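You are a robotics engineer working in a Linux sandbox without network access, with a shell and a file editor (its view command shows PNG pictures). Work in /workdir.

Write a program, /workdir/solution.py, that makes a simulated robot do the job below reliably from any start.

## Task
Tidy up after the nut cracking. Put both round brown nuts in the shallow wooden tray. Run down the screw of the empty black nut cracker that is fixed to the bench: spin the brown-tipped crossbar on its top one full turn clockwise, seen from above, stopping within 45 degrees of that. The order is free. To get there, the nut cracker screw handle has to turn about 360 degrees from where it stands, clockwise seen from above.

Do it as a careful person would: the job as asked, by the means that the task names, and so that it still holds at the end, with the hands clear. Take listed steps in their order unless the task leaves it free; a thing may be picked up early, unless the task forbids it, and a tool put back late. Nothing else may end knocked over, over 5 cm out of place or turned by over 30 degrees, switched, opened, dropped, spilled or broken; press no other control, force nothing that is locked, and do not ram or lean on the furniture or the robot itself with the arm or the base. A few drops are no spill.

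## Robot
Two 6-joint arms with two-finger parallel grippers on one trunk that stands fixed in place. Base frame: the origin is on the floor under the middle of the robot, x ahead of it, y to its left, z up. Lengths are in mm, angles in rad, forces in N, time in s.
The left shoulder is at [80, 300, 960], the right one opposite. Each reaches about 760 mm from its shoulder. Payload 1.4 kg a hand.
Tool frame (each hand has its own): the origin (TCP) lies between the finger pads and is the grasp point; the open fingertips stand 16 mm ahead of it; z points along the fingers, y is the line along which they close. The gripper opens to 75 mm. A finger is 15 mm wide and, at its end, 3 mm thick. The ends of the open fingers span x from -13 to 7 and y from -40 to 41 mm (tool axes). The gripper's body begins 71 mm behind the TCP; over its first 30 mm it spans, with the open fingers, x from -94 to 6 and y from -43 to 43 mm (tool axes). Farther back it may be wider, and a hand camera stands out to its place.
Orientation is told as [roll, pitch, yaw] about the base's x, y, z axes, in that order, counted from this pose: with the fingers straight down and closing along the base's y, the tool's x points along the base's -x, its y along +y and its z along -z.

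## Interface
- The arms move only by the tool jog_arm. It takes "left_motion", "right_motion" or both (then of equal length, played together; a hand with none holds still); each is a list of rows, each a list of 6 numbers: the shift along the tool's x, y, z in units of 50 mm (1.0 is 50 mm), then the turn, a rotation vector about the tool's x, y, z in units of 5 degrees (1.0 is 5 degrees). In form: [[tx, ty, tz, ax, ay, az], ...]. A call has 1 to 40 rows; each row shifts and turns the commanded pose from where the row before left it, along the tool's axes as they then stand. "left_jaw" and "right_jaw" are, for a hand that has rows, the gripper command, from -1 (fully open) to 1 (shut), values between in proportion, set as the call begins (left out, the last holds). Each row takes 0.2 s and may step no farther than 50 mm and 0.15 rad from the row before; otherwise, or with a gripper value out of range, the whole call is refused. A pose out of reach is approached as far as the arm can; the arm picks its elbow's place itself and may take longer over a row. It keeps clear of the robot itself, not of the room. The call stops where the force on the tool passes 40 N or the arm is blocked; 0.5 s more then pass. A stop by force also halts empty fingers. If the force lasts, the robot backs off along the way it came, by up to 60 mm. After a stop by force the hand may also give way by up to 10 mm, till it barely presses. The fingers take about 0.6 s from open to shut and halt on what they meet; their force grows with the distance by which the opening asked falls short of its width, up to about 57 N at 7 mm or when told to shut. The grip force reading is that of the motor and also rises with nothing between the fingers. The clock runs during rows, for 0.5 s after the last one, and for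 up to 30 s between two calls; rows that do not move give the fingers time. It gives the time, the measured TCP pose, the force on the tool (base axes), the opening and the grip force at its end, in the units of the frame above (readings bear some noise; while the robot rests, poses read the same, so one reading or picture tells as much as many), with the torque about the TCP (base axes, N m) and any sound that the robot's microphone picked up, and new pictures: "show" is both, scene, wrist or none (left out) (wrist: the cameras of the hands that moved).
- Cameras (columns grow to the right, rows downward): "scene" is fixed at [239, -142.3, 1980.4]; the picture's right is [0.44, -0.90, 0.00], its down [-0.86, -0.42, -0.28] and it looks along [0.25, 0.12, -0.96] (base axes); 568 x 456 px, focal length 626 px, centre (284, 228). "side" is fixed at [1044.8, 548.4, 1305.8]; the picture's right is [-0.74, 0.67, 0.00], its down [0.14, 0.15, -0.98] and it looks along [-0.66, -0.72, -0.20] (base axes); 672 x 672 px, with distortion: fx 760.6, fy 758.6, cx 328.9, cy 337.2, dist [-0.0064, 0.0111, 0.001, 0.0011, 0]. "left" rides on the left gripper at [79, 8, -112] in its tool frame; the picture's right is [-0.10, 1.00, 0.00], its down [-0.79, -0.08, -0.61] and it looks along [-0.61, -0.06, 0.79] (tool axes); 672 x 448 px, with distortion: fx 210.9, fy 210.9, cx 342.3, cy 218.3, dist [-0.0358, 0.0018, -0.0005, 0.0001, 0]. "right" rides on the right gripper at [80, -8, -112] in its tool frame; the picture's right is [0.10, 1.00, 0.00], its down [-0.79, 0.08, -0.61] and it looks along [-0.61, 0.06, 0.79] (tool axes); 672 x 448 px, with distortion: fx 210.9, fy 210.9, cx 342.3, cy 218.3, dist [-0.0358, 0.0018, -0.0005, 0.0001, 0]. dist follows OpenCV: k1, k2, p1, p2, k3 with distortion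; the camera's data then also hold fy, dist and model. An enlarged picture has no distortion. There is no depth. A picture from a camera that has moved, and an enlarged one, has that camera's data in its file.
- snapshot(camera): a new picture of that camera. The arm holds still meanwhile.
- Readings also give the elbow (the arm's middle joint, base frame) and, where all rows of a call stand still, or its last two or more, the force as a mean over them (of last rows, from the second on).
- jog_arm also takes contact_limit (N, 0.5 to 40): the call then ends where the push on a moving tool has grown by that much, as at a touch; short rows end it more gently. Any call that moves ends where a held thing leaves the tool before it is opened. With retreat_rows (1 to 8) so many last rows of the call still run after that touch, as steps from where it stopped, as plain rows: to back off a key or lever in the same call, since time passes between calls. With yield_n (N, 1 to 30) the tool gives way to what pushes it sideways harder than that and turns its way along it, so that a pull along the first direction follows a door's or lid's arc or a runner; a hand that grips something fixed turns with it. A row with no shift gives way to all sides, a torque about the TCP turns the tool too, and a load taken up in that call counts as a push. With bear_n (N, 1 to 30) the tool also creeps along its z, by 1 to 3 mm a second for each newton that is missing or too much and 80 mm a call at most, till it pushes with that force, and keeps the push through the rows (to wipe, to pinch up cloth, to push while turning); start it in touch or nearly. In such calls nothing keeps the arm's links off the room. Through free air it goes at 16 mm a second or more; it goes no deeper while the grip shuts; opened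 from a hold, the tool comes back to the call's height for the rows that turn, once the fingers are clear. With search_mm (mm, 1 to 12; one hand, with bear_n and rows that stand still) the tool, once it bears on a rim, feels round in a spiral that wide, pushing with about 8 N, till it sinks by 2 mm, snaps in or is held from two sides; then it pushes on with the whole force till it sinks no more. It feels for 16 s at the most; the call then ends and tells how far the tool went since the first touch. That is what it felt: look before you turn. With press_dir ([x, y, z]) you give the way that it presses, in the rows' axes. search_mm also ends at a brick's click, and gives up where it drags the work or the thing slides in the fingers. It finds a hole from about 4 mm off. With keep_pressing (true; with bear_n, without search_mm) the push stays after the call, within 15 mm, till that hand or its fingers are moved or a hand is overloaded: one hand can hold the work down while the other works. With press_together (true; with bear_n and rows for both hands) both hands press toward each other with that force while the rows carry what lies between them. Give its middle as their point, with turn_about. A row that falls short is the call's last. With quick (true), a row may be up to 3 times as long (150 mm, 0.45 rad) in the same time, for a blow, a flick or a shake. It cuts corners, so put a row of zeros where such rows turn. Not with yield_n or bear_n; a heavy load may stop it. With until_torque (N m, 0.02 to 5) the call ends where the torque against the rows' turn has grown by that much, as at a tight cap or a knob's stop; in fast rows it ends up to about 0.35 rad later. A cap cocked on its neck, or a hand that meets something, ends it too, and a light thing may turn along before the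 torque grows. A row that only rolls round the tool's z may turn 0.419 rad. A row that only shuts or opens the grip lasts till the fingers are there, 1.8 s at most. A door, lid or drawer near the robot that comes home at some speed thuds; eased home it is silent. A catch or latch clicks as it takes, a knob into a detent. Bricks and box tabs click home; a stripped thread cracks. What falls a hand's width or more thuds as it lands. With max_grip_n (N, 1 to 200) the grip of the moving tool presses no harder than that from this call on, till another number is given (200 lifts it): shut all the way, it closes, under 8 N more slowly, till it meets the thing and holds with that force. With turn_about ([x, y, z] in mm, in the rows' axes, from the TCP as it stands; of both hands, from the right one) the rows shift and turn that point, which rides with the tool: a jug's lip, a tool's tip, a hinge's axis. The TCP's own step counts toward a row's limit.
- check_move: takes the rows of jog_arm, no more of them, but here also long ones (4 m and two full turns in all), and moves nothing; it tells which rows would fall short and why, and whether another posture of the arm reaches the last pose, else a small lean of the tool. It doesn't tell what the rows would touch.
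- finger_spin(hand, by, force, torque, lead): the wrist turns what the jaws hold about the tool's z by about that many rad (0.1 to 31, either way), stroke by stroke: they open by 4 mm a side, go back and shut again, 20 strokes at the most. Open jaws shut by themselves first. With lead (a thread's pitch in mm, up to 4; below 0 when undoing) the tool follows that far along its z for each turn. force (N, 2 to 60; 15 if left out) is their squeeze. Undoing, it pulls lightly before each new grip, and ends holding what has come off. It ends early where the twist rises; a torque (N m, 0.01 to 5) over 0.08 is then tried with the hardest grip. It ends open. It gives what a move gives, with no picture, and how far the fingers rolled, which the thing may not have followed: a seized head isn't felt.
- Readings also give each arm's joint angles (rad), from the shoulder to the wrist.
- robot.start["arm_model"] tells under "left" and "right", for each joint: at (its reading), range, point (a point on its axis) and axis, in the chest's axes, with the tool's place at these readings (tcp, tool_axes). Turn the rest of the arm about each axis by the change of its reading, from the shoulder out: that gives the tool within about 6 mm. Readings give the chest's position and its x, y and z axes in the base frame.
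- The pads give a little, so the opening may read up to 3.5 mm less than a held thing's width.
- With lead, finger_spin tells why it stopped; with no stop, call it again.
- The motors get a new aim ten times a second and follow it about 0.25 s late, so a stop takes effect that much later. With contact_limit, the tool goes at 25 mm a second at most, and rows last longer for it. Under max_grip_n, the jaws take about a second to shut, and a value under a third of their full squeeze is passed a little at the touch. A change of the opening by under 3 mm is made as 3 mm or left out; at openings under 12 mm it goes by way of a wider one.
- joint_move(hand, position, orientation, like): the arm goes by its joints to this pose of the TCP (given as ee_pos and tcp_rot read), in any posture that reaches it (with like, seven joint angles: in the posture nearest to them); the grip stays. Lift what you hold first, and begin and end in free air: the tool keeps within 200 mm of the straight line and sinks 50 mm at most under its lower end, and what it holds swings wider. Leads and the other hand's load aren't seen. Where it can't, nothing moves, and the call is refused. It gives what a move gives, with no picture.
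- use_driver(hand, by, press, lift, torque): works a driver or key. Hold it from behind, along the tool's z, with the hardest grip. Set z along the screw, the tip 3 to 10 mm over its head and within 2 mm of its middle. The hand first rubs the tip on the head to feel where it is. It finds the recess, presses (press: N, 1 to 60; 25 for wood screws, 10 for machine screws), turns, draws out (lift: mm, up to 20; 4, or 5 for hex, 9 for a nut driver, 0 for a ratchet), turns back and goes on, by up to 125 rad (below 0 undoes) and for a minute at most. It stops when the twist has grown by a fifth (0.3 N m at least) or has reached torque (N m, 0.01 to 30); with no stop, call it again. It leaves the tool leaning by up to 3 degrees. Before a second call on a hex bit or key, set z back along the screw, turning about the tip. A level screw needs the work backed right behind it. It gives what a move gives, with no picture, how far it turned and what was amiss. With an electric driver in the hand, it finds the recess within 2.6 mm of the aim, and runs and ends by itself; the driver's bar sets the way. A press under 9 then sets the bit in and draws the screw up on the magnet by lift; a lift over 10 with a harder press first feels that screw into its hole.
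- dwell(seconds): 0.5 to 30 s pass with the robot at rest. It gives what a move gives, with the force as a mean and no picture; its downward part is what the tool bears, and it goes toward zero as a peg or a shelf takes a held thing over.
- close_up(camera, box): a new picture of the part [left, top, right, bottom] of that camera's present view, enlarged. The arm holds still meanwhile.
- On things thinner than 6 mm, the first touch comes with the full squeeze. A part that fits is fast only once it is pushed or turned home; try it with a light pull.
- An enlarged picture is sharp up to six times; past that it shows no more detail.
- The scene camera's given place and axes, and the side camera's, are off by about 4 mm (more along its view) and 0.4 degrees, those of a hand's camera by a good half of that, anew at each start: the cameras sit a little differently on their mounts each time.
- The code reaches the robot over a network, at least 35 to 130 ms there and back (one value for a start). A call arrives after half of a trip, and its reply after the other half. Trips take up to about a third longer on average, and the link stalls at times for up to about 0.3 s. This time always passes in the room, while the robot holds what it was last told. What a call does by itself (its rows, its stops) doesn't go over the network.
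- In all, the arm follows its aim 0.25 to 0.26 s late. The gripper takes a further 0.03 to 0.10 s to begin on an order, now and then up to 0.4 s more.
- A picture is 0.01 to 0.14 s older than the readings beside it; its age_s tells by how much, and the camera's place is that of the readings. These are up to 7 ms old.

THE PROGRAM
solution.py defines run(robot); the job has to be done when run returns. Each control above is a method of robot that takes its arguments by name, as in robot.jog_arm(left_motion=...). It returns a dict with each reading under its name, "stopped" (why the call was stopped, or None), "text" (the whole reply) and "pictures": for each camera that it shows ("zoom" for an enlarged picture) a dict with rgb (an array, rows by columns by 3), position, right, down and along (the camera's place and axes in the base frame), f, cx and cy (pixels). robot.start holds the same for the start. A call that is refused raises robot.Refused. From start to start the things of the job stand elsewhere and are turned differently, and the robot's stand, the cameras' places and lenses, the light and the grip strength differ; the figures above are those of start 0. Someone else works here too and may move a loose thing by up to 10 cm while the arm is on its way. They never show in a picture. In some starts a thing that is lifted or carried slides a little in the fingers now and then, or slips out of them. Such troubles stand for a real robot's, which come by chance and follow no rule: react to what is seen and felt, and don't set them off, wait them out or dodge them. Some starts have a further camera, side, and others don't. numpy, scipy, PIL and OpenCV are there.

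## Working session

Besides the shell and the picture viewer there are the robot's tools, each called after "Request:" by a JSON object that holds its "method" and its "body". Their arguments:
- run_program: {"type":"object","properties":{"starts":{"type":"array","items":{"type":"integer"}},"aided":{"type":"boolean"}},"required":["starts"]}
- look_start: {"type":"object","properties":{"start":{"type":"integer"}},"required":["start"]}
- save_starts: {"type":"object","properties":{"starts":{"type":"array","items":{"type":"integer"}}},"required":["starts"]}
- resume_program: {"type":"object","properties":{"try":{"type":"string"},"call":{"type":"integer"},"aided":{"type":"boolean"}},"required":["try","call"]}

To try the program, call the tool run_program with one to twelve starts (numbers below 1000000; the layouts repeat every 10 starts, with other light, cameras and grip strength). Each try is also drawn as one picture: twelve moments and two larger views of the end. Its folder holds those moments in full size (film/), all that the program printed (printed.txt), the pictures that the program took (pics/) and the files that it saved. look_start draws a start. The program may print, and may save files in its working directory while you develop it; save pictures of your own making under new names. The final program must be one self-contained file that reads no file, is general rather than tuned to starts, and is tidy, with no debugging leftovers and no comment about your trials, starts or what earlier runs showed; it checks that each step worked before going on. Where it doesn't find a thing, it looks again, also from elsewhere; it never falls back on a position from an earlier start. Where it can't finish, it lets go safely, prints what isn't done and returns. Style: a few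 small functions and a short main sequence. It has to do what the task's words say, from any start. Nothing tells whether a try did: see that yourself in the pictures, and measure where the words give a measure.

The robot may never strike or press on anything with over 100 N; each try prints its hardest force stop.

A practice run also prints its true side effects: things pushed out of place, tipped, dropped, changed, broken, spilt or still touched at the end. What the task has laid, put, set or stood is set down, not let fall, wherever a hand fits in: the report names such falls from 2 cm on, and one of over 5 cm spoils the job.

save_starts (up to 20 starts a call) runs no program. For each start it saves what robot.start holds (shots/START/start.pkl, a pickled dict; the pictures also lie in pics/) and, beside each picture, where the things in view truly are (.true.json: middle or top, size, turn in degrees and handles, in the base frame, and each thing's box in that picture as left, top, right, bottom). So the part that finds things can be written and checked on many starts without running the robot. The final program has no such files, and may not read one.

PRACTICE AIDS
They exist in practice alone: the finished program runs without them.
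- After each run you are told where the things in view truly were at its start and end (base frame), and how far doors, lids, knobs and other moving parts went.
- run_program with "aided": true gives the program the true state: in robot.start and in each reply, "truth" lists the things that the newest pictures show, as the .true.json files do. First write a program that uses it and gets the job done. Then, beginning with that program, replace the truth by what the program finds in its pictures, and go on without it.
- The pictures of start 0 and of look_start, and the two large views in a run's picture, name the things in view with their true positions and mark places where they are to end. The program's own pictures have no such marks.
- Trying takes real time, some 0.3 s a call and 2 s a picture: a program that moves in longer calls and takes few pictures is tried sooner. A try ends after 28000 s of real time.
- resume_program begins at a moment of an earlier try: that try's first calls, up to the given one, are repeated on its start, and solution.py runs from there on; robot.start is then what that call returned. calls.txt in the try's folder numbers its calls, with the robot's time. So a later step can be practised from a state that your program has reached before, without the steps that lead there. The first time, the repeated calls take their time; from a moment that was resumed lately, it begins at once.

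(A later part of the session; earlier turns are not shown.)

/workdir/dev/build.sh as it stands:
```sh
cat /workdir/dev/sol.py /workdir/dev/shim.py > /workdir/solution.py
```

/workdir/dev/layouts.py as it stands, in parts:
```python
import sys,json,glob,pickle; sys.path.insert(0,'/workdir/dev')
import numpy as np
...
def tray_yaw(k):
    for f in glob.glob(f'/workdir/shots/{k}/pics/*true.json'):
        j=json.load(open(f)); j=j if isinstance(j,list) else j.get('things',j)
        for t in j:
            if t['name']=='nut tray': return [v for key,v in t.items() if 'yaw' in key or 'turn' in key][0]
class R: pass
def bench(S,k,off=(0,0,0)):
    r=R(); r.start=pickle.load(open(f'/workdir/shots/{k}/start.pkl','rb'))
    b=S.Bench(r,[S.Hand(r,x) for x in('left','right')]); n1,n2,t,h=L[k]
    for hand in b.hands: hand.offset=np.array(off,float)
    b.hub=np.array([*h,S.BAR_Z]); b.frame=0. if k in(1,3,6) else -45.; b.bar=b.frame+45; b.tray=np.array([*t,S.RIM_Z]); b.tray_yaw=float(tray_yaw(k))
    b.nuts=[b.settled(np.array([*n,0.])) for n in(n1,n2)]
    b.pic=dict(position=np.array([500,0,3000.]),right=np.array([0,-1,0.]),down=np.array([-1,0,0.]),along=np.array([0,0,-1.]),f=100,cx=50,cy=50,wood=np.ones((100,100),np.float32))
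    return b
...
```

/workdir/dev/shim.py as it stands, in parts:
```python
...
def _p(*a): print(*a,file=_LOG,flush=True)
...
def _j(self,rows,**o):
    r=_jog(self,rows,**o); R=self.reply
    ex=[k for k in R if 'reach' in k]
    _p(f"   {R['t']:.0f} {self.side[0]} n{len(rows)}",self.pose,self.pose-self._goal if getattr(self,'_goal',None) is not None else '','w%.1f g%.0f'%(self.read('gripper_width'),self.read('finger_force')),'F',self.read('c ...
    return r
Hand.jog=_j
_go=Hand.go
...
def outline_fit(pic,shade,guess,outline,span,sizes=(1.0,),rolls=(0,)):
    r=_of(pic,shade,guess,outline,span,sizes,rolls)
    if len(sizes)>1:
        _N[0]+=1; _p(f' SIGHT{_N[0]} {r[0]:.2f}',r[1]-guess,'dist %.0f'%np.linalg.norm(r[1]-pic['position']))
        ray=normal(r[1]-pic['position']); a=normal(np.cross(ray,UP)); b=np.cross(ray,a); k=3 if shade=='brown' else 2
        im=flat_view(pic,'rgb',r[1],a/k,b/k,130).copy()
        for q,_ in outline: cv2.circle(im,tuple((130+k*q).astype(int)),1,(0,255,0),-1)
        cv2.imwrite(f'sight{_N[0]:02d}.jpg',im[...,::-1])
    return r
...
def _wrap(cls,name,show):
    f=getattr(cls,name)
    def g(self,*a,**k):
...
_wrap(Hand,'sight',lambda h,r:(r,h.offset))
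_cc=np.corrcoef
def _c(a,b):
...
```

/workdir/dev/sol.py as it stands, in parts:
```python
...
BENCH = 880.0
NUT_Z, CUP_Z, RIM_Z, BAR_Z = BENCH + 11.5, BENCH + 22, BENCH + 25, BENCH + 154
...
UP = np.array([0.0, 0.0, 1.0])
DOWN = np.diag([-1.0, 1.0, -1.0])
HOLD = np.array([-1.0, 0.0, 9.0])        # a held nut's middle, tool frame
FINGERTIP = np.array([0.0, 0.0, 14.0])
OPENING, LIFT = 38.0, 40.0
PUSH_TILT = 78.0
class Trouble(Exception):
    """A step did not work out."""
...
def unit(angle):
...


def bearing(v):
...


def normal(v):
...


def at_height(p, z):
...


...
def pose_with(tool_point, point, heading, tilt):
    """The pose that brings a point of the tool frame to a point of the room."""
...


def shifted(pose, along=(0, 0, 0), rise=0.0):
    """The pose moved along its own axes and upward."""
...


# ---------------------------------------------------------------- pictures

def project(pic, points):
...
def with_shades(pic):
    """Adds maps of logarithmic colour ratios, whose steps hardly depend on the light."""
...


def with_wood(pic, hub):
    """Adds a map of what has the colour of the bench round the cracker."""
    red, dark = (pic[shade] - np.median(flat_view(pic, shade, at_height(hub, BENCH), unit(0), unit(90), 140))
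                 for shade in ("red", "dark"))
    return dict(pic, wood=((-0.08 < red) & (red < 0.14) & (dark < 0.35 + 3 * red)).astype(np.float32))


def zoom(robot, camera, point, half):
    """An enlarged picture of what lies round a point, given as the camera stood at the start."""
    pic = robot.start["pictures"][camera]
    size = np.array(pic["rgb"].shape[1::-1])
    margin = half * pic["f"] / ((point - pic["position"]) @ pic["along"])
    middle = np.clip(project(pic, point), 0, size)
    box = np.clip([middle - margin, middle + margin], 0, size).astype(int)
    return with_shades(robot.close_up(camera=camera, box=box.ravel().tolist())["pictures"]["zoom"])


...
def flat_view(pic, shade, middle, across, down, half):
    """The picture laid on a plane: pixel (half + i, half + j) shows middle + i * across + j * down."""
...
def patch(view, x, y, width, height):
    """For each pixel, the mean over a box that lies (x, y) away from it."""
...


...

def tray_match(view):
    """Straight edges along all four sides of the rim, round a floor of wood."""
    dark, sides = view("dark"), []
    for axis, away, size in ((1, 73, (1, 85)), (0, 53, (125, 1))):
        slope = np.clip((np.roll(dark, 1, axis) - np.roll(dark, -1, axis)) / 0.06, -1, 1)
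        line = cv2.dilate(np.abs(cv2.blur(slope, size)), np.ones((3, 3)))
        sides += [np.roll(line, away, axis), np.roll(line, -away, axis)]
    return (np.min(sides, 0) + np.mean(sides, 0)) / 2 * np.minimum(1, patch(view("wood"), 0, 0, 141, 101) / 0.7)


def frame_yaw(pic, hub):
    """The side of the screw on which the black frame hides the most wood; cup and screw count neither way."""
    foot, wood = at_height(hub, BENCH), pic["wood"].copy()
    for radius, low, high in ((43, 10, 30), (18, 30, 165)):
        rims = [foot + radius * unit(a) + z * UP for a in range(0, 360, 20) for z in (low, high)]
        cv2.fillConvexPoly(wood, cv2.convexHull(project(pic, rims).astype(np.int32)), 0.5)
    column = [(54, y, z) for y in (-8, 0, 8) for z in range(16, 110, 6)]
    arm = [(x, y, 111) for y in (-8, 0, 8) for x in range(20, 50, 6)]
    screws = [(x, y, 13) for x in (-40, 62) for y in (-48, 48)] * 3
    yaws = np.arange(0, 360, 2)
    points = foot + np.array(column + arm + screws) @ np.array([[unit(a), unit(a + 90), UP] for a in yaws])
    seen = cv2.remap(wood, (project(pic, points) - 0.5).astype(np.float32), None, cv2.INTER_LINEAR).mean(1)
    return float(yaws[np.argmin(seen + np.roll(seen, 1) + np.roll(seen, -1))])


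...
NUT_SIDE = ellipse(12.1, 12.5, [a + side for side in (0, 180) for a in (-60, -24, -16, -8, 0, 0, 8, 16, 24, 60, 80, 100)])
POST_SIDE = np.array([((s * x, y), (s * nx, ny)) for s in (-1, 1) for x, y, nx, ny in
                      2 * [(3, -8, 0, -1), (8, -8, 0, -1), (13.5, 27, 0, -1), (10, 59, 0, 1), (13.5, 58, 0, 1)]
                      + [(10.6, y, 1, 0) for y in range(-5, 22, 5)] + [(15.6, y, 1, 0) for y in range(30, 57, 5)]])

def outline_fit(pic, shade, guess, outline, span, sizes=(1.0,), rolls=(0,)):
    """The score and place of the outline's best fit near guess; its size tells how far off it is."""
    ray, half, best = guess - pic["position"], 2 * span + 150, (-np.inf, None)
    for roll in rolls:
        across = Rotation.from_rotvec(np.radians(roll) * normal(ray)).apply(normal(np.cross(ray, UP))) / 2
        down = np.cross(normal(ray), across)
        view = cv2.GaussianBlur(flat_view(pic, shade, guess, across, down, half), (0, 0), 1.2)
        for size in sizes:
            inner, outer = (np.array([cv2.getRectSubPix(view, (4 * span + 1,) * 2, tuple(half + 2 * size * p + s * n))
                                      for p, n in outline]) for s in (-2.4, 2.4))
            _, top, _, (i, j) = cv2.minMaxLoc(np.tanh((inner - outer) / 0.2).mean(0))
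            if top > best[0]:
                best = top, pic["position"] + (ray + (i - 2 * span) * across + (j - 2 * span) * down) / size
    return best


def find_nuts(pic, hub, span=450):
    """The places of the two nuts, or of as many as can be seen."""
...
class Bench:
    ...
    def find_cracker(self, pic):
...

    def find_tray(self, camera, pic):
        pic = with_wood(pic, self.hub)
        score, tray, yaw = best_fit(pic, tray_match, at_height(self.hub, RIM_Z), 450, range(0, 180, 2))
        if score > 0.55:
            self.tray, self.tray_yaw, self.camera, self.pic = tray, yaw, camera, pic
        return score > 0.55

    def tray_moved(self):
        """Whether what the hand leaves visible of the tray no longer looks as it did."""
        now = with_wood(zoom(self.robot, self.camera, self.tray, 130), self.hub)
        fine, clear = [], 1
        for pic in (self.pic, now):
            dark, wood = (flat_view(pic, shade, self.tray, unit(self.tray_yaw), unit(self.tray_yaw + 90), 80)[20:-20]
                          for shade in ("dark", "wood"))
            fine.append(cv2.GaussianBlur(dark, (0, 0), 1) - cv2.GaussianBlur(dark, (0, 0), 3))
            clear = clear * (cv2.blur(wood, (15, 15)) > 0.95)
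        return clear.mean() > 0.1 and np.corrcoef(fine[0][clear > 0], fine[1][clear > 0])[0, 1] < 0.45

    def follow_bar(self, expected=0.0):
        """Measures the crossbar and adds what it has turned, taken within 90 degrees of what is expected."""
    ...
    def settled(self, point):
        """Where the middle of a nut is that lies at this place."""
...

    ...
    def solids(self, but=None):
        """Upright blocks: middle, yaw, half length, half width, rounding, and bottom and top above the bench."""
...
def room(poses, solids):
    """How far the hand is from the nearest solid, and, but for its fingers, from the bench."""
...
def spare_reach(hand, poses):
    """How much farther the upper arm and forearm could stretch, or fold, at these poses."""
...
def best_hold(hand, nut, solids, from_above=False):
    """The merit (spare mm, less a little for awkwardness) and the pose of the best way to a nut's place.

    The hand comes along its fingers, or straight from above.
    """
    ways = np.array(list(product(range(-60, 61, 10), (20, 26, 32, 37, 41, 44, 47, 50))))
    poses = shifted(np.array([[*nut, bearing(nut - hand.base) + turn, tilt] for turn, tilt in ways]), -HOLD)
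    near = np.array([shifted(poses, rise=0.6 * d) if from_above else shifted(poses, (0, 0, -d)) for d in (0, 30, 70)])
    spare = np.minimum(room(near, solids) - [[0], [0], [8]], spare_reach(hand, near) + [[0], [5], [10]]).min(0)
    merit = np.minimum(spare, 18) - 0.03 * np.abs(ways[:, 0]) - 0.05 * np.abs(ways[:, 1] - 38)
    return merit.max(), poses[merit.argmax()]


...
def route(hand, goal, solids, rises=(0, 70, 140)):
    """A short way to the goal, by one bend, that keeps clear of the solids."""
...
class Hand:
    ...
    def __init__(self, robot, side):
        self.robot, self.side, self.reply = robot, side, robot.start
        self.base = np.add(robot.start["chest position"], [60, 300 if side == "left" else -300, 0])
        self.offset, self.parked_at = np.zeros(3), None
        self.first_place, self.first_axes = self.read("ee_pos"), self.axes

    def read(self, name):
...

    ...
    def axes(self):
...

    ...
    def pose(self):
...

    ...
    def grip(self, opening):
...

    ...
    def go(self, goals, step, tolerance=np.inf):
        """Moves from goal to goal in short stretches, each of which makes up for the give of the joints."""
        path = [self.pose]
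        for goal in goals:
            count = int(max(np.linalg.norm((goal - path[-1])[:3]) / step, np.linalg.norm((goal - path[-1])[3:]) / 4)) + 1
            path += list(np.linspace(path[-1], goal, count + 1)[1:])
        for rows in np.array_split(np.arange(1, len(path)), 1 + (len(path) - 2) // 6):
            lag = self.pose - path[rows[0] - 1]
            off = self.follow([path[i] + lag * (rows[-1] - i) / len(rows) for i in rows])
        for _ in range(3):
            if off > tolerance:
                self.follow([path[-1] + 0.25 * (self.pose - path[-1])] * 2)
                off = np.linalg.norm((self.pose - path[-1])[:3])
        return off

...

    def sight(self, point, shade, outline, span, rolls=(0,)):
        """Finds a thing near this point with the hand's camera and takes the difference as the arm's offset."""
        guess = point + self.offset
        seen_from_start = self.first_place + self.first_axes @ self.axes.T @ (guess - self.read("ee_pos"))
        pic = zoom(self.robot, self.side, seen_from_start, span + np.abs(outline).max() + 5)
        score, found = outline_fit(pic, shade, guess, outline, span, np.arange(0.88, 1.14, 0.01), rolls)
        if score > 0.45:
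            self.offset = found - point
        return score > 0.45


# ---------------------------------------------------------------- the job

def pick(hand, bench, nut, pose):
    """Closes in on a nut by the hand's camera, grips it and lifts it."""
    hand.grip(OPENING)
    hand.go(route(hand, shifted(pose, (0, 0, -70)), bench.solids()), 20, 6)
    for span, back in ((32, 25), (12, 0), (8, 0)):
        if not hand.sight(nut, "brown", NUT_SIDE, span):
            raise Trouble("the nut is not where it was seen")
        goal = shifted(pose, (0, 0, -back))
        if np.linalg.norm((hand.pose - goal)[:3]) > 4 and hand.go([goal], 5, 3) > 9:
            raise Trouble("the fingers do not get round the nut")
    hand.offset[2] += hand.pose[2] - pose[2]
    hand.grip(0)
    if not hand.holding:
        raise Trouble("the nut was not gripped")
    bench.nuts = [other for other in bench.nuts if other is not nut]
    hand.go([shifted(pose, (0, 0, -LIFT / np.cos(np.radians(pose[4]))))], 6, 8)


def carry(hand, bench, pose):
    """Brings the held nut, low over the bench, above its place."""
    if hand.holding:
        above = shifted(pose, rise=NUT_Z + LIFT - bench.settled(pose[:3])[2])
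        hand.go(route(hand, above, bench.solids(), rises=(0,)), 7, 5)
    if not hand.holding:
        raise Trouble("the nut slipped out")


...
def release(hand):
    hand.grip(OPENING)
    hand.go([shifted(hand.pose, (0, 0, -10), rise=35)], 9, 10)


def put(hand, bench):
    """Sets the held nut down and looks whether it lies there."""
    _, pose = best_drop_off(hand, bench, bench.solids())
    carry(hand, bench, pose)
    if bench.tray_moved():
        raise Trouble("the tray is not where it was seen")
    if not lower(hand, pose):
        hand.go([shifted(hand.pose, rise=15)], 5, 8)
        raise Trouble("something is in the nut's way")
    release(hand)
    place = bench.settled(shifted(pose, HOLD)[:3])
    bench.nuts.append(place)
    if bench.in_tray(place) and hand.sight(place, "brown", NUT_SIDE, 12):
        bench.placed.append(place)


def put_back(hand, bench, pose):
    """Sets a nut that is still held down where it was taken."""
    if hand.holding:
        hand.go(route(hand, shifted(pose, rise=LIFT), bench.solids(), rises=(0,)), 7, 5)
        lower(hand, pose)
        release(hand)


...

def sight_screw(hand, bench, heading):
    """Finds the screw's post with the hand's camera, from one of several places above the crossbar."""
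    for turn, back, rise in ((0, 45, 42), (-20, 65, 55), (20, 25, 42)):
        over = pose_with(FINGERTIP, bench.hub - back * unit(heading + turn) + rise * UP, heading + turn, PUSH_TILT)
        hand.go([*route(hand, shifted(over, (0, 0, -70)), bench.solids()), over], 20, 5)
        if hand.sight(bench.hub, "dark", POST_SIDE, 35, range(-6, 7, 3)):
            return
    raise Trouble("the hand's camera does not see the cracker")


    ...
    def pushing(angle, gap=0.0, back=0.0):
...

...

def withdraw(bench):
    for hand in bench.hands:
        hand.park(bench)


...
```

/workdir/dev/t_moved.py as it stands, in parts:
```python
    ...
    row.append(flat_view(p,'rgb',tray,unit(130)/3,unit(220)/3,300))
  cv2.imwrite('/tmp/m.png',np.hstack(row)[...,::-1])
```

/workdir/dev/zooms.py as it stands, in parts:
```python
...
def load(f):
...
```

```bash
cd /workdir; cp dev/sol.py dev/sol_v2.py; cat > dev/ed.py <<'EOF'
p='/workdir/dev/sol.py'; s=open(p).read()
def rep(a,b):
    global s
    assert s.count(a)==1,(s.count(a),a); s=s.replace(a,b)
def between(a,b,new):
    global s
    i=s.index(a); j=s.index(b,i) if b else len(s); s=s[:i]+new+s[j:]
def save(): open(p,'w').write(s)
EOF
cat > /tmp/e.py <<'EOF'
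import sys; sys.path.insert(0,'/workdir/dev')
from ed import *
rep("HOLD = np.array([-1.0, 0.0, 9.0])        # a held nut's middle, tool frame\nFINGERTIP = np.array([0.0, 0.0, 14.0])",
    "HOLD = np.array([0.0, 0.0, 8.0])         # tool frame: a held nut's middle,\nFINGERTIP = np.array([0.0, 0.0, 14.0])   # the point that pushes the crossbar\nTIP_CORNER = np.array([7.0, 0.0, 16.0])  # and the fingers' ends as the hand's camera sees them")
rep('''# ---------------------------------------------------------------- pictures
''','''def above(pose, height):
    """The pose about so much higher, and drawn back a little, which spares the arm's reach."""
    return shifted(pose, (0, 0, -0.4 * height), rise=0.72 * height)


# ---------------------------------------------------------------- pictures
''')
between("def with_wood(pic, hub):","def zoom(",'''def with_wood(pic, hub, sample=None):
    """Adds a map of what has the colour of the bench round the cracker, taken from this or a wider picture."""
    red, dark = (pic[shade] - np.median(flat_view(sample or pic, shade, at_height(hub, BENCH), unit(0), unit(90), 140))
                 for shade in ("red", "dark"))
    return dict(pic, wood=((-0.08 < red) & (red < 0.14) & (dark < 0.35 + 3 * red)).astype(np.float32))


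''')
rep("self.tray, 130), self.hub)","self.tray, 130), self.hub, self.pic)")
rep('''def outline_fit(pic,''','''def fingers_side(opening):
    edge = ([(-0.5, y, -1, 0) for y in range(-16, -3, 2)] + [(3 - y / 2, y, 0.9, 0.45) for y in range(-14, -1, 2)]
            + 3 * [(1.6, 0, 0, 1)])
    return np.array([((s * (x + opening / 2), y), (s * nx, ny)) for s in (-1, 1) for x, y, nx, ny in edge])


def outline_fit(pic,''')
rep('''    near = np.array([shifted(poses, rise=0.6 * d) if from_above else shifted(poses, (0, 0, -d)) for d in (0, 30, 70)])
    spare = np.minimum(room(near, solids) - [[0], [0], [8]], spare_reach(hand, near) + [[0], [5], [10]]).min(0)''',
'''    near = np.array([above(poses, 0.6 * d) if from_above else shifted(poses, (0, 0, -d)) for d in (0, 30, 70)])
    spare = np.minimum(room(near, solids) - [[0], [0], [8]], spare_reach(hand, near)).min(0)''')
rep("The hand comes along its fingers, or straight from above.","The hand comes along its fingers, or from above.")
rep("self.offset, self.parked_at = np.zeros(3), None","self.offset, self.camera_error, self.parked_at = np.zeros(3), np.zeros(3), None")
rep("            if off > tolerance:\n","            if off > tolerance and \"out of reach\" not in self.reply[\"text\"]:\n")
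between("    def sight(self, point","# ---------------------------------------------------------------- the job",'''    def close_up(self, point, half):
        """An enlarged picture from the hand's camera, round a point given as the arm reads."""
        seen_from_start = self.first_place + self.first_axes @ self.axes.T @ (point - self.read("ee_pos"))
        return zoom(self.robot, self.side, seen_from_start, half)

    def calibrate(self):
        """Learns from its own fingertips how far, across its view, the hand's camera is off."""
        tips = self.read("ee_pos") + self.axes @ TIP_CORNER
        pic = self.close_up(tips, 40)
        score, found = outline_fit(pic, "dark", tips, fingers_side(self.read("gripper_width")), 7, (0.98, 1.01, 1.04), (-2, 0, 2))
        ray = normal(tips - pic["position"])
        if score > 0.6:
            self.camera_error = self.axes.T @ (found - tips - ray * ((found - tips) @ ray))

    def sight(self, point, shade, outline, span, rolls=(0,)):
        """Finds a thing near this point with the hand's camera and takes the difference as the arm's offset."""
        guess = point + self.offset + self.axes @ self.camera_error
        pic = self.close_up(guess, span + np.abs(outline).max() + 5)
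        score, found = outline_fit(pic, shade, guess, outline, span, np.arange(0.88, 1.14, 0.01), rolls)
        if score > 0.45:
            self.offset = self.offset + found - guess
        return score > 0.45


''')
between("    for span, back in ((32, 25), (12, 0), (8, 0)):","    hand.offset[2] +=",'''    hand.calibrate()
    for span, goal in ((32, shifted(pose, (0, 0, -25))), (12, shifted(pose, rise=4)), (8, shifted(pose, rise=4))):
        if not hand.sight(nut, "brown", NUT_SIDE, span):
            raise Trouble("the nut is not where it was seen")
        if np.linalg.norm((hand.pose - goal)[:3]) > 3:
            hand.go([goal], 5, 3)
    if hand.go([pose], 3, 4.5) > 8:
        raise Trouble("the fingers do not get round the nut")
''')
rep('''        above = shifted(pose, rise=NUT_Z + LIFT - bench.settled(pose[:3])[2])
        hand.go(route(hand, above, bench.solids(), rises=(0,)), 7, 5)''','''        height = NUT_Z + LIFT - bench.settled(shifted(pose, HOLD)[:3])[2]
        hand.go(route(hand, above(pose, height), bench.solids(), rises=(0,)), 7, 6)''')
rep("hand.go([shifted(hand.pose, (0, 0, -10), rise=35)], 9, 10)","hand.go([above(hand.pose, 45)], 9, 10)")
rep("hand.go([shifted(hand.pose, rise=15)], 5, 8)","hand.go([above(pose, LIFT)], 5, 8)")
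rep("route(hand, shifted(pose, rise=LIFT), bench","route(hand, above(pose, LIFT), bench")
between("def sight_screw(","def withdraw(",'''def pushing(hand, bench, angle, gap=0.0, back=0.0):
    """The pose with the shut fingers behind an end of the crossbar; its angle counts clockwise from the arm's side.

    Right of the screw the fingers turn with the bar, as its end would else wedge against their taper.
    """
    bar = bearing(hand.base - bench.hub) - angle
    heading = bearing(bench.hub - hand.base) + np.clip(10 - 0.6 * angle, 0, 35)
    tip = bench.hub + 53 * unit(bar) + (9 + 0.2 * max(0, -angle) + gap) * unit(bar + 90) - back * unit(heading)
    return pose_with(FINGERTIP, tip - 6 * UP, heading, PUSH_TILT)


def best_stroke(bench):
    """The hand and the angles for the next push: the nearer hand, unless the other reaches better."""
    strokes = []
    for hand in bench.hands:
        start = (bearing(hand.base - bench.hub) - bench.bar + 52) % 180 - 52
        end = min(start + 360 - bench.turned, 140 if start > 30 else start + 100)
        reach = spare_reach(hand, np.array([pushing(hand, bench, start, 26), pushing(hand, bench, end)])).min()
        strokes.append((min(reach, 0) - np.linalg.norm(bench.hub - hand.base) / 4, hand, start, end))
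    return max(strokes, key=lambda stroke: stroke[0])[1:]


def sight_screw(hand, bench):
    """Finds the screw's post with the hand's camera, from one of several places above the crossbar."""
    for turn, back, rise in ((0, 45, 42), (-20, 65, 55), (20, 25, 42)):
        heading = bearing(bench.hub - hand.base) + turn
        over = pose_with(FINGERTIP, bench.hub - back * unit(heading) + rise * UP, heading, PUSH_TILT)
        hand.go([*route(hand, shifted(over, (0, 0, -70)), bench.solids()), over], 20, 5)
        if hand.sight(bench.hub, "dark", POST_SIDE, 35, range(-6, 7, 3)):
            return
    raise Trouble("the hand's camera does not see the cracker")


def push_bar(hand, bench, start, end):
    """Pushes one end of the crossbar round with shut fingers and draws them away."""
    hand.grip(0)
    sight_screw(hand, bench)
    outside = pushing(hand, bench, start, 26, 90)
    hand.go([shifted(outside, rise=48), outside], 15, 4)
    try:
        hand.go([pushing(hand, bench, start, 26)], 8, 3)
        hand.go([pushing(hand, bench, angle) for angle in np.linspace(start, end, 2 + int((end - start) / 8))], 5, 4)
    except Trouble as trouble:
        print("Pushing again:", trouble)
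    hand.go([shifted(hand.pose, hand.axes.T @ unit(bearing(hand.base - bench.hub) - end + 90) * 14)], 7)
    hand.go([shifted(hand.pose, (0, 0, -100))], 12)


def turn_screw(bench):
    if bench.hub is None:
        raise Trouble("cannot see the cracker")
    bench.follow_bar()
    for _ in range(12):
        if bench.turned > 342:
            return
        hand, start, end = best_stroke(bench)
        push_bar(hand, bench, start, end)
        bench.follow_bar((end - start) / 2)
    raise Trouble(f"it has turned by only {bench.turned:.0f} degrees")


''')
save()
EOF
python3 /tmp/e.py; python3 - <<'EOF'
p='/workdir/dev/shim.py'; s=open(p).read()
s=s.replace("if len(sizes)>1:","if len(sizes)>5:").replace("ex=[k for k in R if 'reach' in k]","ex='REACH' if 'out of reach' in R['text'] else ''").replace("R['stopped'] or ''","(R['stopped'] or '')[:90]")
s=s.replace("    return r\n_pan=","    elif len(sizes)>1: _p(f' TIPS {r[0]:.2f}',r[1]-guess)\n    return r\n_pan=")
s=s.replace("_cc=np.corrcoef","_wrap(Hand,'calibrate',lambda h,r:h.camera_error)\n_cc=np.corrcoef")
open(p,'w').write(s)
EOF
python3 dev/layouts.py 1,4,5,7 2
cat > dev/panos.py <<'EOF'
import sys,glob,pickle; sys.path.insert(0,'/workdir/dev')
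import numpy as np,cv2
from layouts import L,tray_yaw
def panos(S):
    """(start, panorama) for the first scene panorama of every run"""
    for f in sorted(glob.glob('/workdir/runs/00[67]_start*/data.pkl')):
        yield int(f.split('start')[1].split('/')[0]),S.with_shades(pickle.load(open(f,'rb'))['pano'])
    for f in sorted(glob.glob('/workdir/runs/*_start*/pano01_scene.pkl')):
        p=pickle.load(open(f,'rb')); p['rgb']=cv2.imdecode(p['rgb'],1)
        yield int(f.split('start')[1].split('/')[0]),S.with_shades(p)
EOF
cat > /tmp/t.py <<'EOF'
import sys; sys.path.insert(0,'/workdir/dev')
from panos import *; import sol as S
ims=[]
for s,p in panos(S):
    if s%10!=3: continue
    p=S.with_wood(p,np.array([500,350,1034.])); t=np.array([475,503,905.])
    a=S.flat_view(p,'rgb',t,S.unit(114),S.unit(204),105)[15:-15].copy(); cv2.putText(a,str(s),(3,15),0,.5,(255,255,0)); ims.append(a)
ims=ims[:12]
cv2.imwrite('/tmp/m.png',np.vstack([np.hstack(ims[i:i+6]) for i in(0,6)])[...,::-1])
EOF
python3 /tmp/t.py
```

```text
layout 1 off (0, 0, 0) yaw -2.0
     l [ 580. -101.  897.  -38.   47.] 6.2 room 14 reach 7 -> [692. 138. 901. -14.  50.] 9.6 room 11 reach 22 [15.  0.]
     r [625.  -9. 897.  -3.  47.] 4.8 room 6 reach 7 -> [593.  19. 897.  31.  44.] 10.0 room 22 reach 29 relay
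     l [593.  24. 898. -27.  37.] 17.9 room 30 reach 20 -> [648. 139. 902.  -5.  41.] 16.0 room 17 reach 24 [-30.   0.]
layout 1 off (8, 0, 8) yaw -2.0
     l [ 580. -101.  897.  -38.   50.] 5.5 room 6 reach 11 -> [692. 138. 901. -14.  50.] 9.6 room 11 reach 12 [15.  0.]
     r [625.  -9. 897.  -3.  50.] 4.6 room 6 reach 9 -> [593.  19. 897.  31.  44.] 8.1 room 22 reach 21 relay
     l [593.  24. 898. -27.  41.] 17.9 room 30 reach 28 -> [647. 139. 902.  -5.  44.] 14.1 room 16 reach 27 [-30.   0.]
layout 4 off (0, 0, 0) yaw -15.0
     l [465. -17. 898. -38.  37.] 17.9 room 40 reach 100 -> [646.   3. 901. -27.  50.] 5.4 room 11 reach 18 [0. 0.]
     l [ 469. -184.  897.  -19.   47.] 7.5 room 11 reach 9 -> [606.  25. 902. -17.  41.] 5.3 room 7 reach 23 [-45.  12.]
layout 4 off (8, 0, 8) yaw -15.0
     l [465. -17. 898. -38.  37.] 17.9 room 40 reach 92 -> [646.   3. 901. -27.  50.] 5.4 room 11 reach 9 [0. 0.]
     l [ 470. -183.  897.  -29.   47.] 7.3 room 9 reach 14 -> [606.  25. 902. -17.  41.] 5.3 room 7 reach 14 [-45.  12.]
layout 5 off (0, 0, 0) yaw -50.0
     r [ 558. -145.  898.    7.   41.] 17.6 room 22 reach 109 -> [660. -23. 901.  35.  50.] 8.0 room 10 reach 12 [-30.  -0.]
     r [498. -76. 898.  27.  37.] 17.9 room 40 reach 122 -> [679. -64. 901.  31.  50.] 7.9 room 9 reach 10 [ 15. -12.]
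layout 5 off (8, 0, 8) yaw -50.0
     r [ 558. -145.  898.    7.   41.] 17.6 room 22 reach 99 -> [650. -30. 901.  35.  50.] 0.8 room 10 reach 14 [-30. -12.]
     r [498. -76. 898.  27.  37.] 17.9 room 40 reach 112 -> [670. -72. 901.  31.  50.] 0.7 room 2 reach 12 [ 15. -24.]
layout 7 off (0, 0, 0) yaw -108.0
     l [619. -10. 897. -29.  47.] 13.6 room 14 reach 24 -> [673. 116. 901. -17.  47.] 14.2 room 19 reach 22 [15.  0.]
     r [ 646. -121.  898.   47.   41.] 1.3 room 2 reach 7 -> [632.   4. 897.  28.  47.] 1.9 room 14 reach 16 relay
     l [632.  10. 897. -27.  47.] 13.6 room 14 reach 22 -> [675. 162. 902. -13.  44.] 7.9 room 9 reach 19 [-30. -12.]
layout 7 off (8, 0, 8) yaw -108.0
     l [619. -10. 897. -29.  47.] 13.6 room 14 reach 15 -> [671. 148. 901. -14.  47.] 10.9 room 12 reach 23 [-15. -12.]
     r [ 646. -121.  897.   47.   44.] 1.1 room 2 reach 8 -> [616. -10. 897.   7.  47.] 0.3 room 14 reach 18 relay
     l [617.  -6. 897. -29.  47.] 13.6 room 14 reach 19 -> [657. 106. 901. -18.  47.] 6.3 room 8 reach 24 [ 30. -12.]
```

View /tmp/m.png

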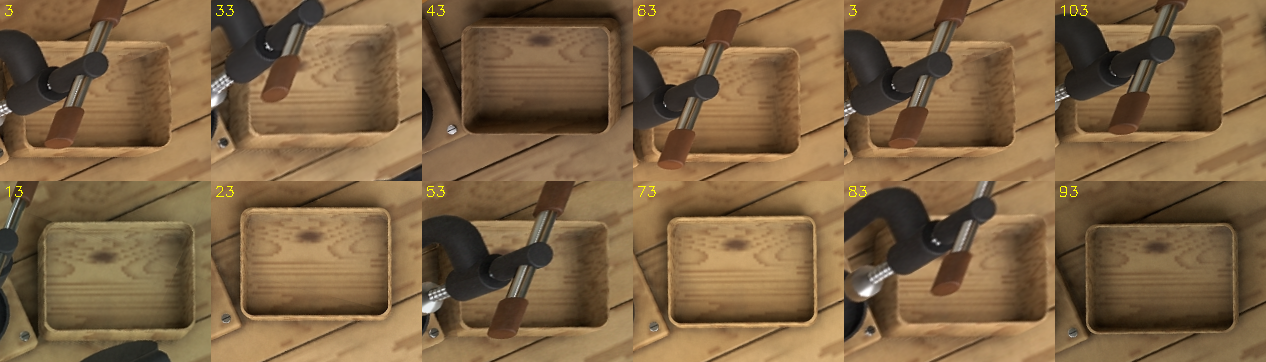

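```bash
cd /workdir; cat > dev/t_tray.py <<'EOF'
import sys; sys.path.insert(0,'/workdir/dev')
from panos import *; import sol as S; from sol import *
cv2.setNumThreads(1)
def variants(view):
    dark,wood=view('dark'),view('wood'); out={}
    out['old']=S.tray_match(view)
    vis=(cv2.blur(wood,(11,11))>0.6).astype(np.float32); floor=patch(wood,0,0,141,101)
    E,V=[],[]
    for axis, away, size in ((1, 73, (1, 85)), (0, 53, (125, 1))):
        slope = np.clip((np.roll(dark, 1, axis) - np.roll(dark, -1, axis)) / 0.06, -1, 1)
        e=cv2.dilate(np.abs(cv2.blur(slope*vis,size)),np.ones((3,3))); v=cv2.blur(vis,size)
        for a in(away,-away): E.append(np.roll(e,a,axis)); V.append(np.roll(v,a,axis))
    E,V=np.array(E),np.array(V); fl=np.minimum(1,floor/0.6)
    s=E+0.45*(1-V); out['neutral']=(s.min(0)+s.mean(0))/2*fl
    s=np.minimum(1,(E+0.1)/(V+0.2)); out['ratio']=(s.min(0)+s.mean(0))/2*fl
    s=E+0.7*(1-V); out['n7']=(s.min(0)+s.mean(0))/2*fl*np.minimum(1,V.mean(0)/0.7)
    s=E+0.9*(1-V); out['n9']=(s.min(0)+E.mean(0))/2*fl
    return out
part=int(sys.argv[1])
for n,(s,p) in enumerate(panos(S)):
    if n%2!=part: continue
    k=s%10; hub=np.array([*L[k][3],1034.]); t=np.array([*L[k][2],905.]); ty=tray_yaw(k); p=with_wood(p,hub); mid=at_height(hub,905); span=450
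    res={}
    for yaw in range(0,180,2):
        if yaw%4 and abs((yaw-ty+90)%180-90)>5: continue
        c={}
        def view(shade):
            if shade not in c: c[shade]=flat_view(p,shade,mid,unit(yaw),unit(yaw+90),span+95)
            return c[shade]
        i,j=int((t-mid)@unit(yaw))+span,int((t-mid)@unit(yaw+90))+span
        for name,m in variants(view).items():
            m=m[95:-95,95:-95].copy(); r=res.setdefault(name,[0,0,0])
            if abs((yaw-ty+90)%180-90)<9:
                r[0]=max(r[0],m[j-25:j+25,i-25:i+25].max()); m[j-25:j+25,i-25:i+25]=0
            r[1]=max(r[1],m.max())
    print(s,' '.join(f'{a} {r[0]:.2f}/{r[1]:.2f}' for a,r in res.items()),flush=True)
EOF
(timeout 560 python3 dev/t_tray.py 0 > /tmp/a0 & timeout 560 python3 dev/t_tray.py 1 > /tmp/a1; wait); cat /tmp/a0 /tmp/a1 | sort -k3,3
```

```text
83 old 0.52/0.50 neutral 0.74/0.60 ratio 0.81/0.61 n7 0.84/0.70 n9 0.80/0.67
53 old 0.54/0.48 neutral 0.70/0.52 ratio 0.83/0.54 n7 0.84/0.61 n9 0.82/0.57
103 old 0.57/0.50 neutral 0.72/0.52 ratio 0.84/0.57 n7 0.85/0.59 n9 0.82/0.54
3 old 0.59/0.47 neutral 0.70/0.49 ratio 0.78/0.50 n7 0.81/0.60 n9 0.71/0.55
3 old 0.60/0.48 neutral 0.70/0.51 ratio 0.78/0.51 n7 0.82/0.61 n9 0.72/0.56
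63 old 0.61/0.48 neutral 0.70/0.52 ratio 0.83/0.52 n7 0.84/0.57 n9 0.82/0.53
33 old 0.66/0.48 neutral 0.77/0.52 ratio 0.84/0.52 n7 0.86/0.56 n9 0.82/0.57
41 old 0.94/0.46 neutral 0.98/0.57 ratio 0.91/0.54 n7 1.01/0.70 n9 0.96/0.64
101 old 0.94/0.70 neutral 0.96/0.71 ratio 0.89/0.68 n7 0.98/0.72 n9 0.95/0.70
106 old 0.97/0.47 neutral 0.98/0.48 ratio 0.90/0.50 n7 0.98/0.55 n9 0.97/0.52
13 old 0.97/0.48 neutral 0.97/0.52 ratio 0.89/0.57 n7 0.97/0.58 n9 0.97/0.53
67 old 0.99/0.47 neutral 0.99/0.49 ratio 0.91/0.51 n7 0.99/0.58 n9 0.99/0.53
2 old 0.99/0.53 neutral 0.99/0.53 ratio 0.91/0.53 n7 0.99/0.57 n9 0.99/0.53
12 old 1.00/0.42 neutral 1.00/0.54 ratio 0.93/0.58 n7 1.01/0.59 n9 0.98/0.54
8 old 1.00/0.42 neutral 1.00/0.48 ratio 0.92/0.53 n7 1.00/0.57 n9 1.00/0.54
15 old 1.00/0.45 neutral 1.00/0.52 ratio 0.92/0.54 n7 1.00/0.62 n9 1.00/0.55
19 old 1.00/0.45 neutral 1.00/0.50 ratio 0.92/0.53 n7 1.00/0.57 n9 1.00/0.55
48 old 1.00/0.46 neutral 1.00/0.49 ratio 0.92/0.50 n7 1.00/0.53 n9 1.00/0.50
46 old 1.00/0.47 neutral 1.00/0.50 ratio 0.92/0.54 n7 1.00/0.54 n9 1.00/0.49
5 old 1.00/0.47 neutral 1.00/0.49 ratio 0.93/0.51 n7 1.01/0.54 n9 1.00/0.48
44 old 1.00/0.48 neutral 1.00/0.50 ratio 0.92/0.48 n7 1.00/0.59 n9 1.00/0.55
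93 old 1.00/0.48 neutral 1.02/0.52 ratio 0.95/0.49 n7 1.05/0.64 n9 0.98/0.57
20 old 1.00/0.49 neutral 1.00/0.50 ratio 0.92/0.49 n7 1.00/0.54 n9 1.00/0.50
23 old 1.00/0.49 neutral 1.00/0.49 ratio 0.92/0.53 n7 1.01/0.57 n9 1.00/0.49
104 old 1.00/0.50 neutral 1.00/0.49 ratio 0.92/0.51 n7 1.00/0.58 n9 1.00/0.55
17 old 1.00/0.51 neutral 0.96/0.56 ratio 0.93/0.55 n7 1.00/0.61 n9 0.97/0.60
55 old 1.00/0.51 neutral 1.00/0.55 ratio 0.92/0.55 n7 1.00/0.65 n9 1.00/0.60
9 old 1.00/0.51 neutral 1.00/0.52 ratio 0.91/0.51 n7 1.00/0.55 n9 1.00/0.54
73 old 1.00/0.52 neutral 1.00/0.52 ratio 0.92/0.53 n7 1.00/0.53 n9 1.00/0.52
105 old 1.00/0.53 neutral 1.00/0.55 ratio 0.92/0.53 n7 1.00/0.66 n9 1.00/0.60
1 old 1.00/0.55 neutral 1.01/0.56 ratio 0.93/0.56 n7 1.01/0.62 n9 1.00/0.56
0 old 1.00/0.56 neutral 1.00/0.59 ratio 0.92/0.56 n7 1.00/0.61 n9 1.00/0.55
7 old 1.00/0.56 neutral 1.00/0.56 ratio 0.92/0.55 n7 1.00/0.57 n9 1.00/0.56
0 old 1.00/0.57 neutral 1.00/0.58 ratio 0.92/0.56 n7 1.01/0.61 n9 1.00/0.56
43 old 1.00/0.82 neutral 1.01/0.78 ratio 0.94/0.81 n7 1.03/0.83 n9 0.99/0.77
```

```bash
cd /workdir; cat > /tmp/e.py <<'EOF'
import sys; sys.path.insert(0,'/workdir/dev')
from ed import *
between("def tray_match(view):","def frame_yaw(",'''def tray_match(view):
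    """Straight edges along what is not hidden of the rim's four sides, round a floor of wood."""
    dark, wood, sides = view("dark"), view("wood"), []
    clear = (cv2.blur(wood, (11, 11)) > 0.6).astype(np.float32)
    for axis, away, size in ((1, 73, (1, 85)), (0, 53, (125, 1))):
        slope = np.clip((np.roll(dark, 1, axis) - np.roll(dark, -1, axis)) / 0.06, -1, 1)
        line = cv2.dilate(np.abs(cv2.blur(slope * clear, size)), np.ones((3, 3)))
        line = np.minimum(1, (line + 0.1) / (cv2.blur(clear, size) + 0.2))
        sides += [np.roll(line, away, axis), np.roll(line, -away, axis)]
    return (np.min(sides, 0) + np.mean(sides, 0)) / 2 * np.minimum(1, patch(wood, 0, 0, 141, 101) / 0.6)


''')
rep("        if score > 0.55:\n            self.tray,","        if score > 0.66:\n            self.tray,")
rep("        return score > 0.55","        return score > 0.66")
save()
EOF
python3 /tmp/e.py; sh dev/build.sh; cat > /tmp/t.py <<'EOF'
import sys; sys.path.insert(0,'/workdir/dev')
from panos import *; from layouts import *; import sol as S
np.set_printoptions(precision=1)
for s,p in panos(S):
    if s%10!=3 and s!=101: continue
    k=s%10; b=bench(S,k); b.hub=None; ok=b.find_cracker(p); ok2=b.find_tray('scene',p); n=S.find_nuts(p,b.hub)
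    e=np.mean([min((x[:2]-L[k][i] for x in n),key=np.linalg.norm) for i in(0,1)],0)
    print(s,ok,ok2,'nut err',e,'hub-nut',b.hub[:2]-L[k][3]-e,'tray-nut',b.tray[:2]-L[k][2]-e,(b.tray_yaw-tray_yaw(k)+90)%180-90)
for k in(1,7):
    b=bench(S,k)
    for bar in range(0,180,15):
        b.bar=bar; h,a,e=S.best_stroke(b); print(h.side[0],round(a),end=', ')
    print()
EOF
timeout 570 python3 /tmp/t.py
```

```text
3 True True nut err [-0.1 -6.1] hub-nut [1.2 2.4] tray-nut [ 1.9 -5.1] -2.0
33 True True nut err [4.1 9.9] hub-nut [4.9 4.4] tray-nut [ 4.5 -0.3] -2.0
43 True True nut err [ 7.3 13. ] hub-nut [1.1 1.9] tray-nut [ 1.4 -2.3] 0.0
63 True True nut err [ -4.1 -14. ] hub-nut [2.  4.8] tray-nut [-1.  -4.1] 0.0
3 True True nut err [-0.  -6.2] hub-nut [1.2 2.4] tray-nut [ 1.  -3.1] 0.0
101 True True nut err [ 3.6 -1.4] hub-nut [3.7 0.6] tray-nut [ 6.1 -0.1] -2.0
103 True True nut err [14.9 -4.6] hub-nut [0.6 4.4] tray-nut [ 2.2 -0.3] 0.0
13 True True nut err [-10.3   9. ] hub-nut [5.1 3.3] tray-nut [2.4 1. ] 0.0
23 True True nut err [9.8 1.8] hub-nut [-0.8  1.2] tray-nut [ 0.5 -0.3] 0.0
53 True True nut err [-5.8  5.6] hub-nut [2.5 2.9] tray-nut [ 0.1 -2.5] 0.0
73 True True nut err [-1.2  6. ] hub-nut [-0.1 -1.1] tray-nut [ 2.1 -2.2] 0.0
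83 True True nut err [-7.8 19.9] hub-nut [3.3 4.9] tray-nut [1.4 0.9] 0.0
93 True True nut err [-7.6 -3.2] hub-nut [ 0.9 -2.1] tray-nut [ 3.6 -1.9] 0.0
l -25, r 10, l 125, l 110, l 95, l 80, l 65, l 50, l 35, l 20, l 5, l -10, 
r 19, r 4, r -11, r -26, r -41, r 124, r 109, r 94, r 79, r 64, r 49, r 34, 
```

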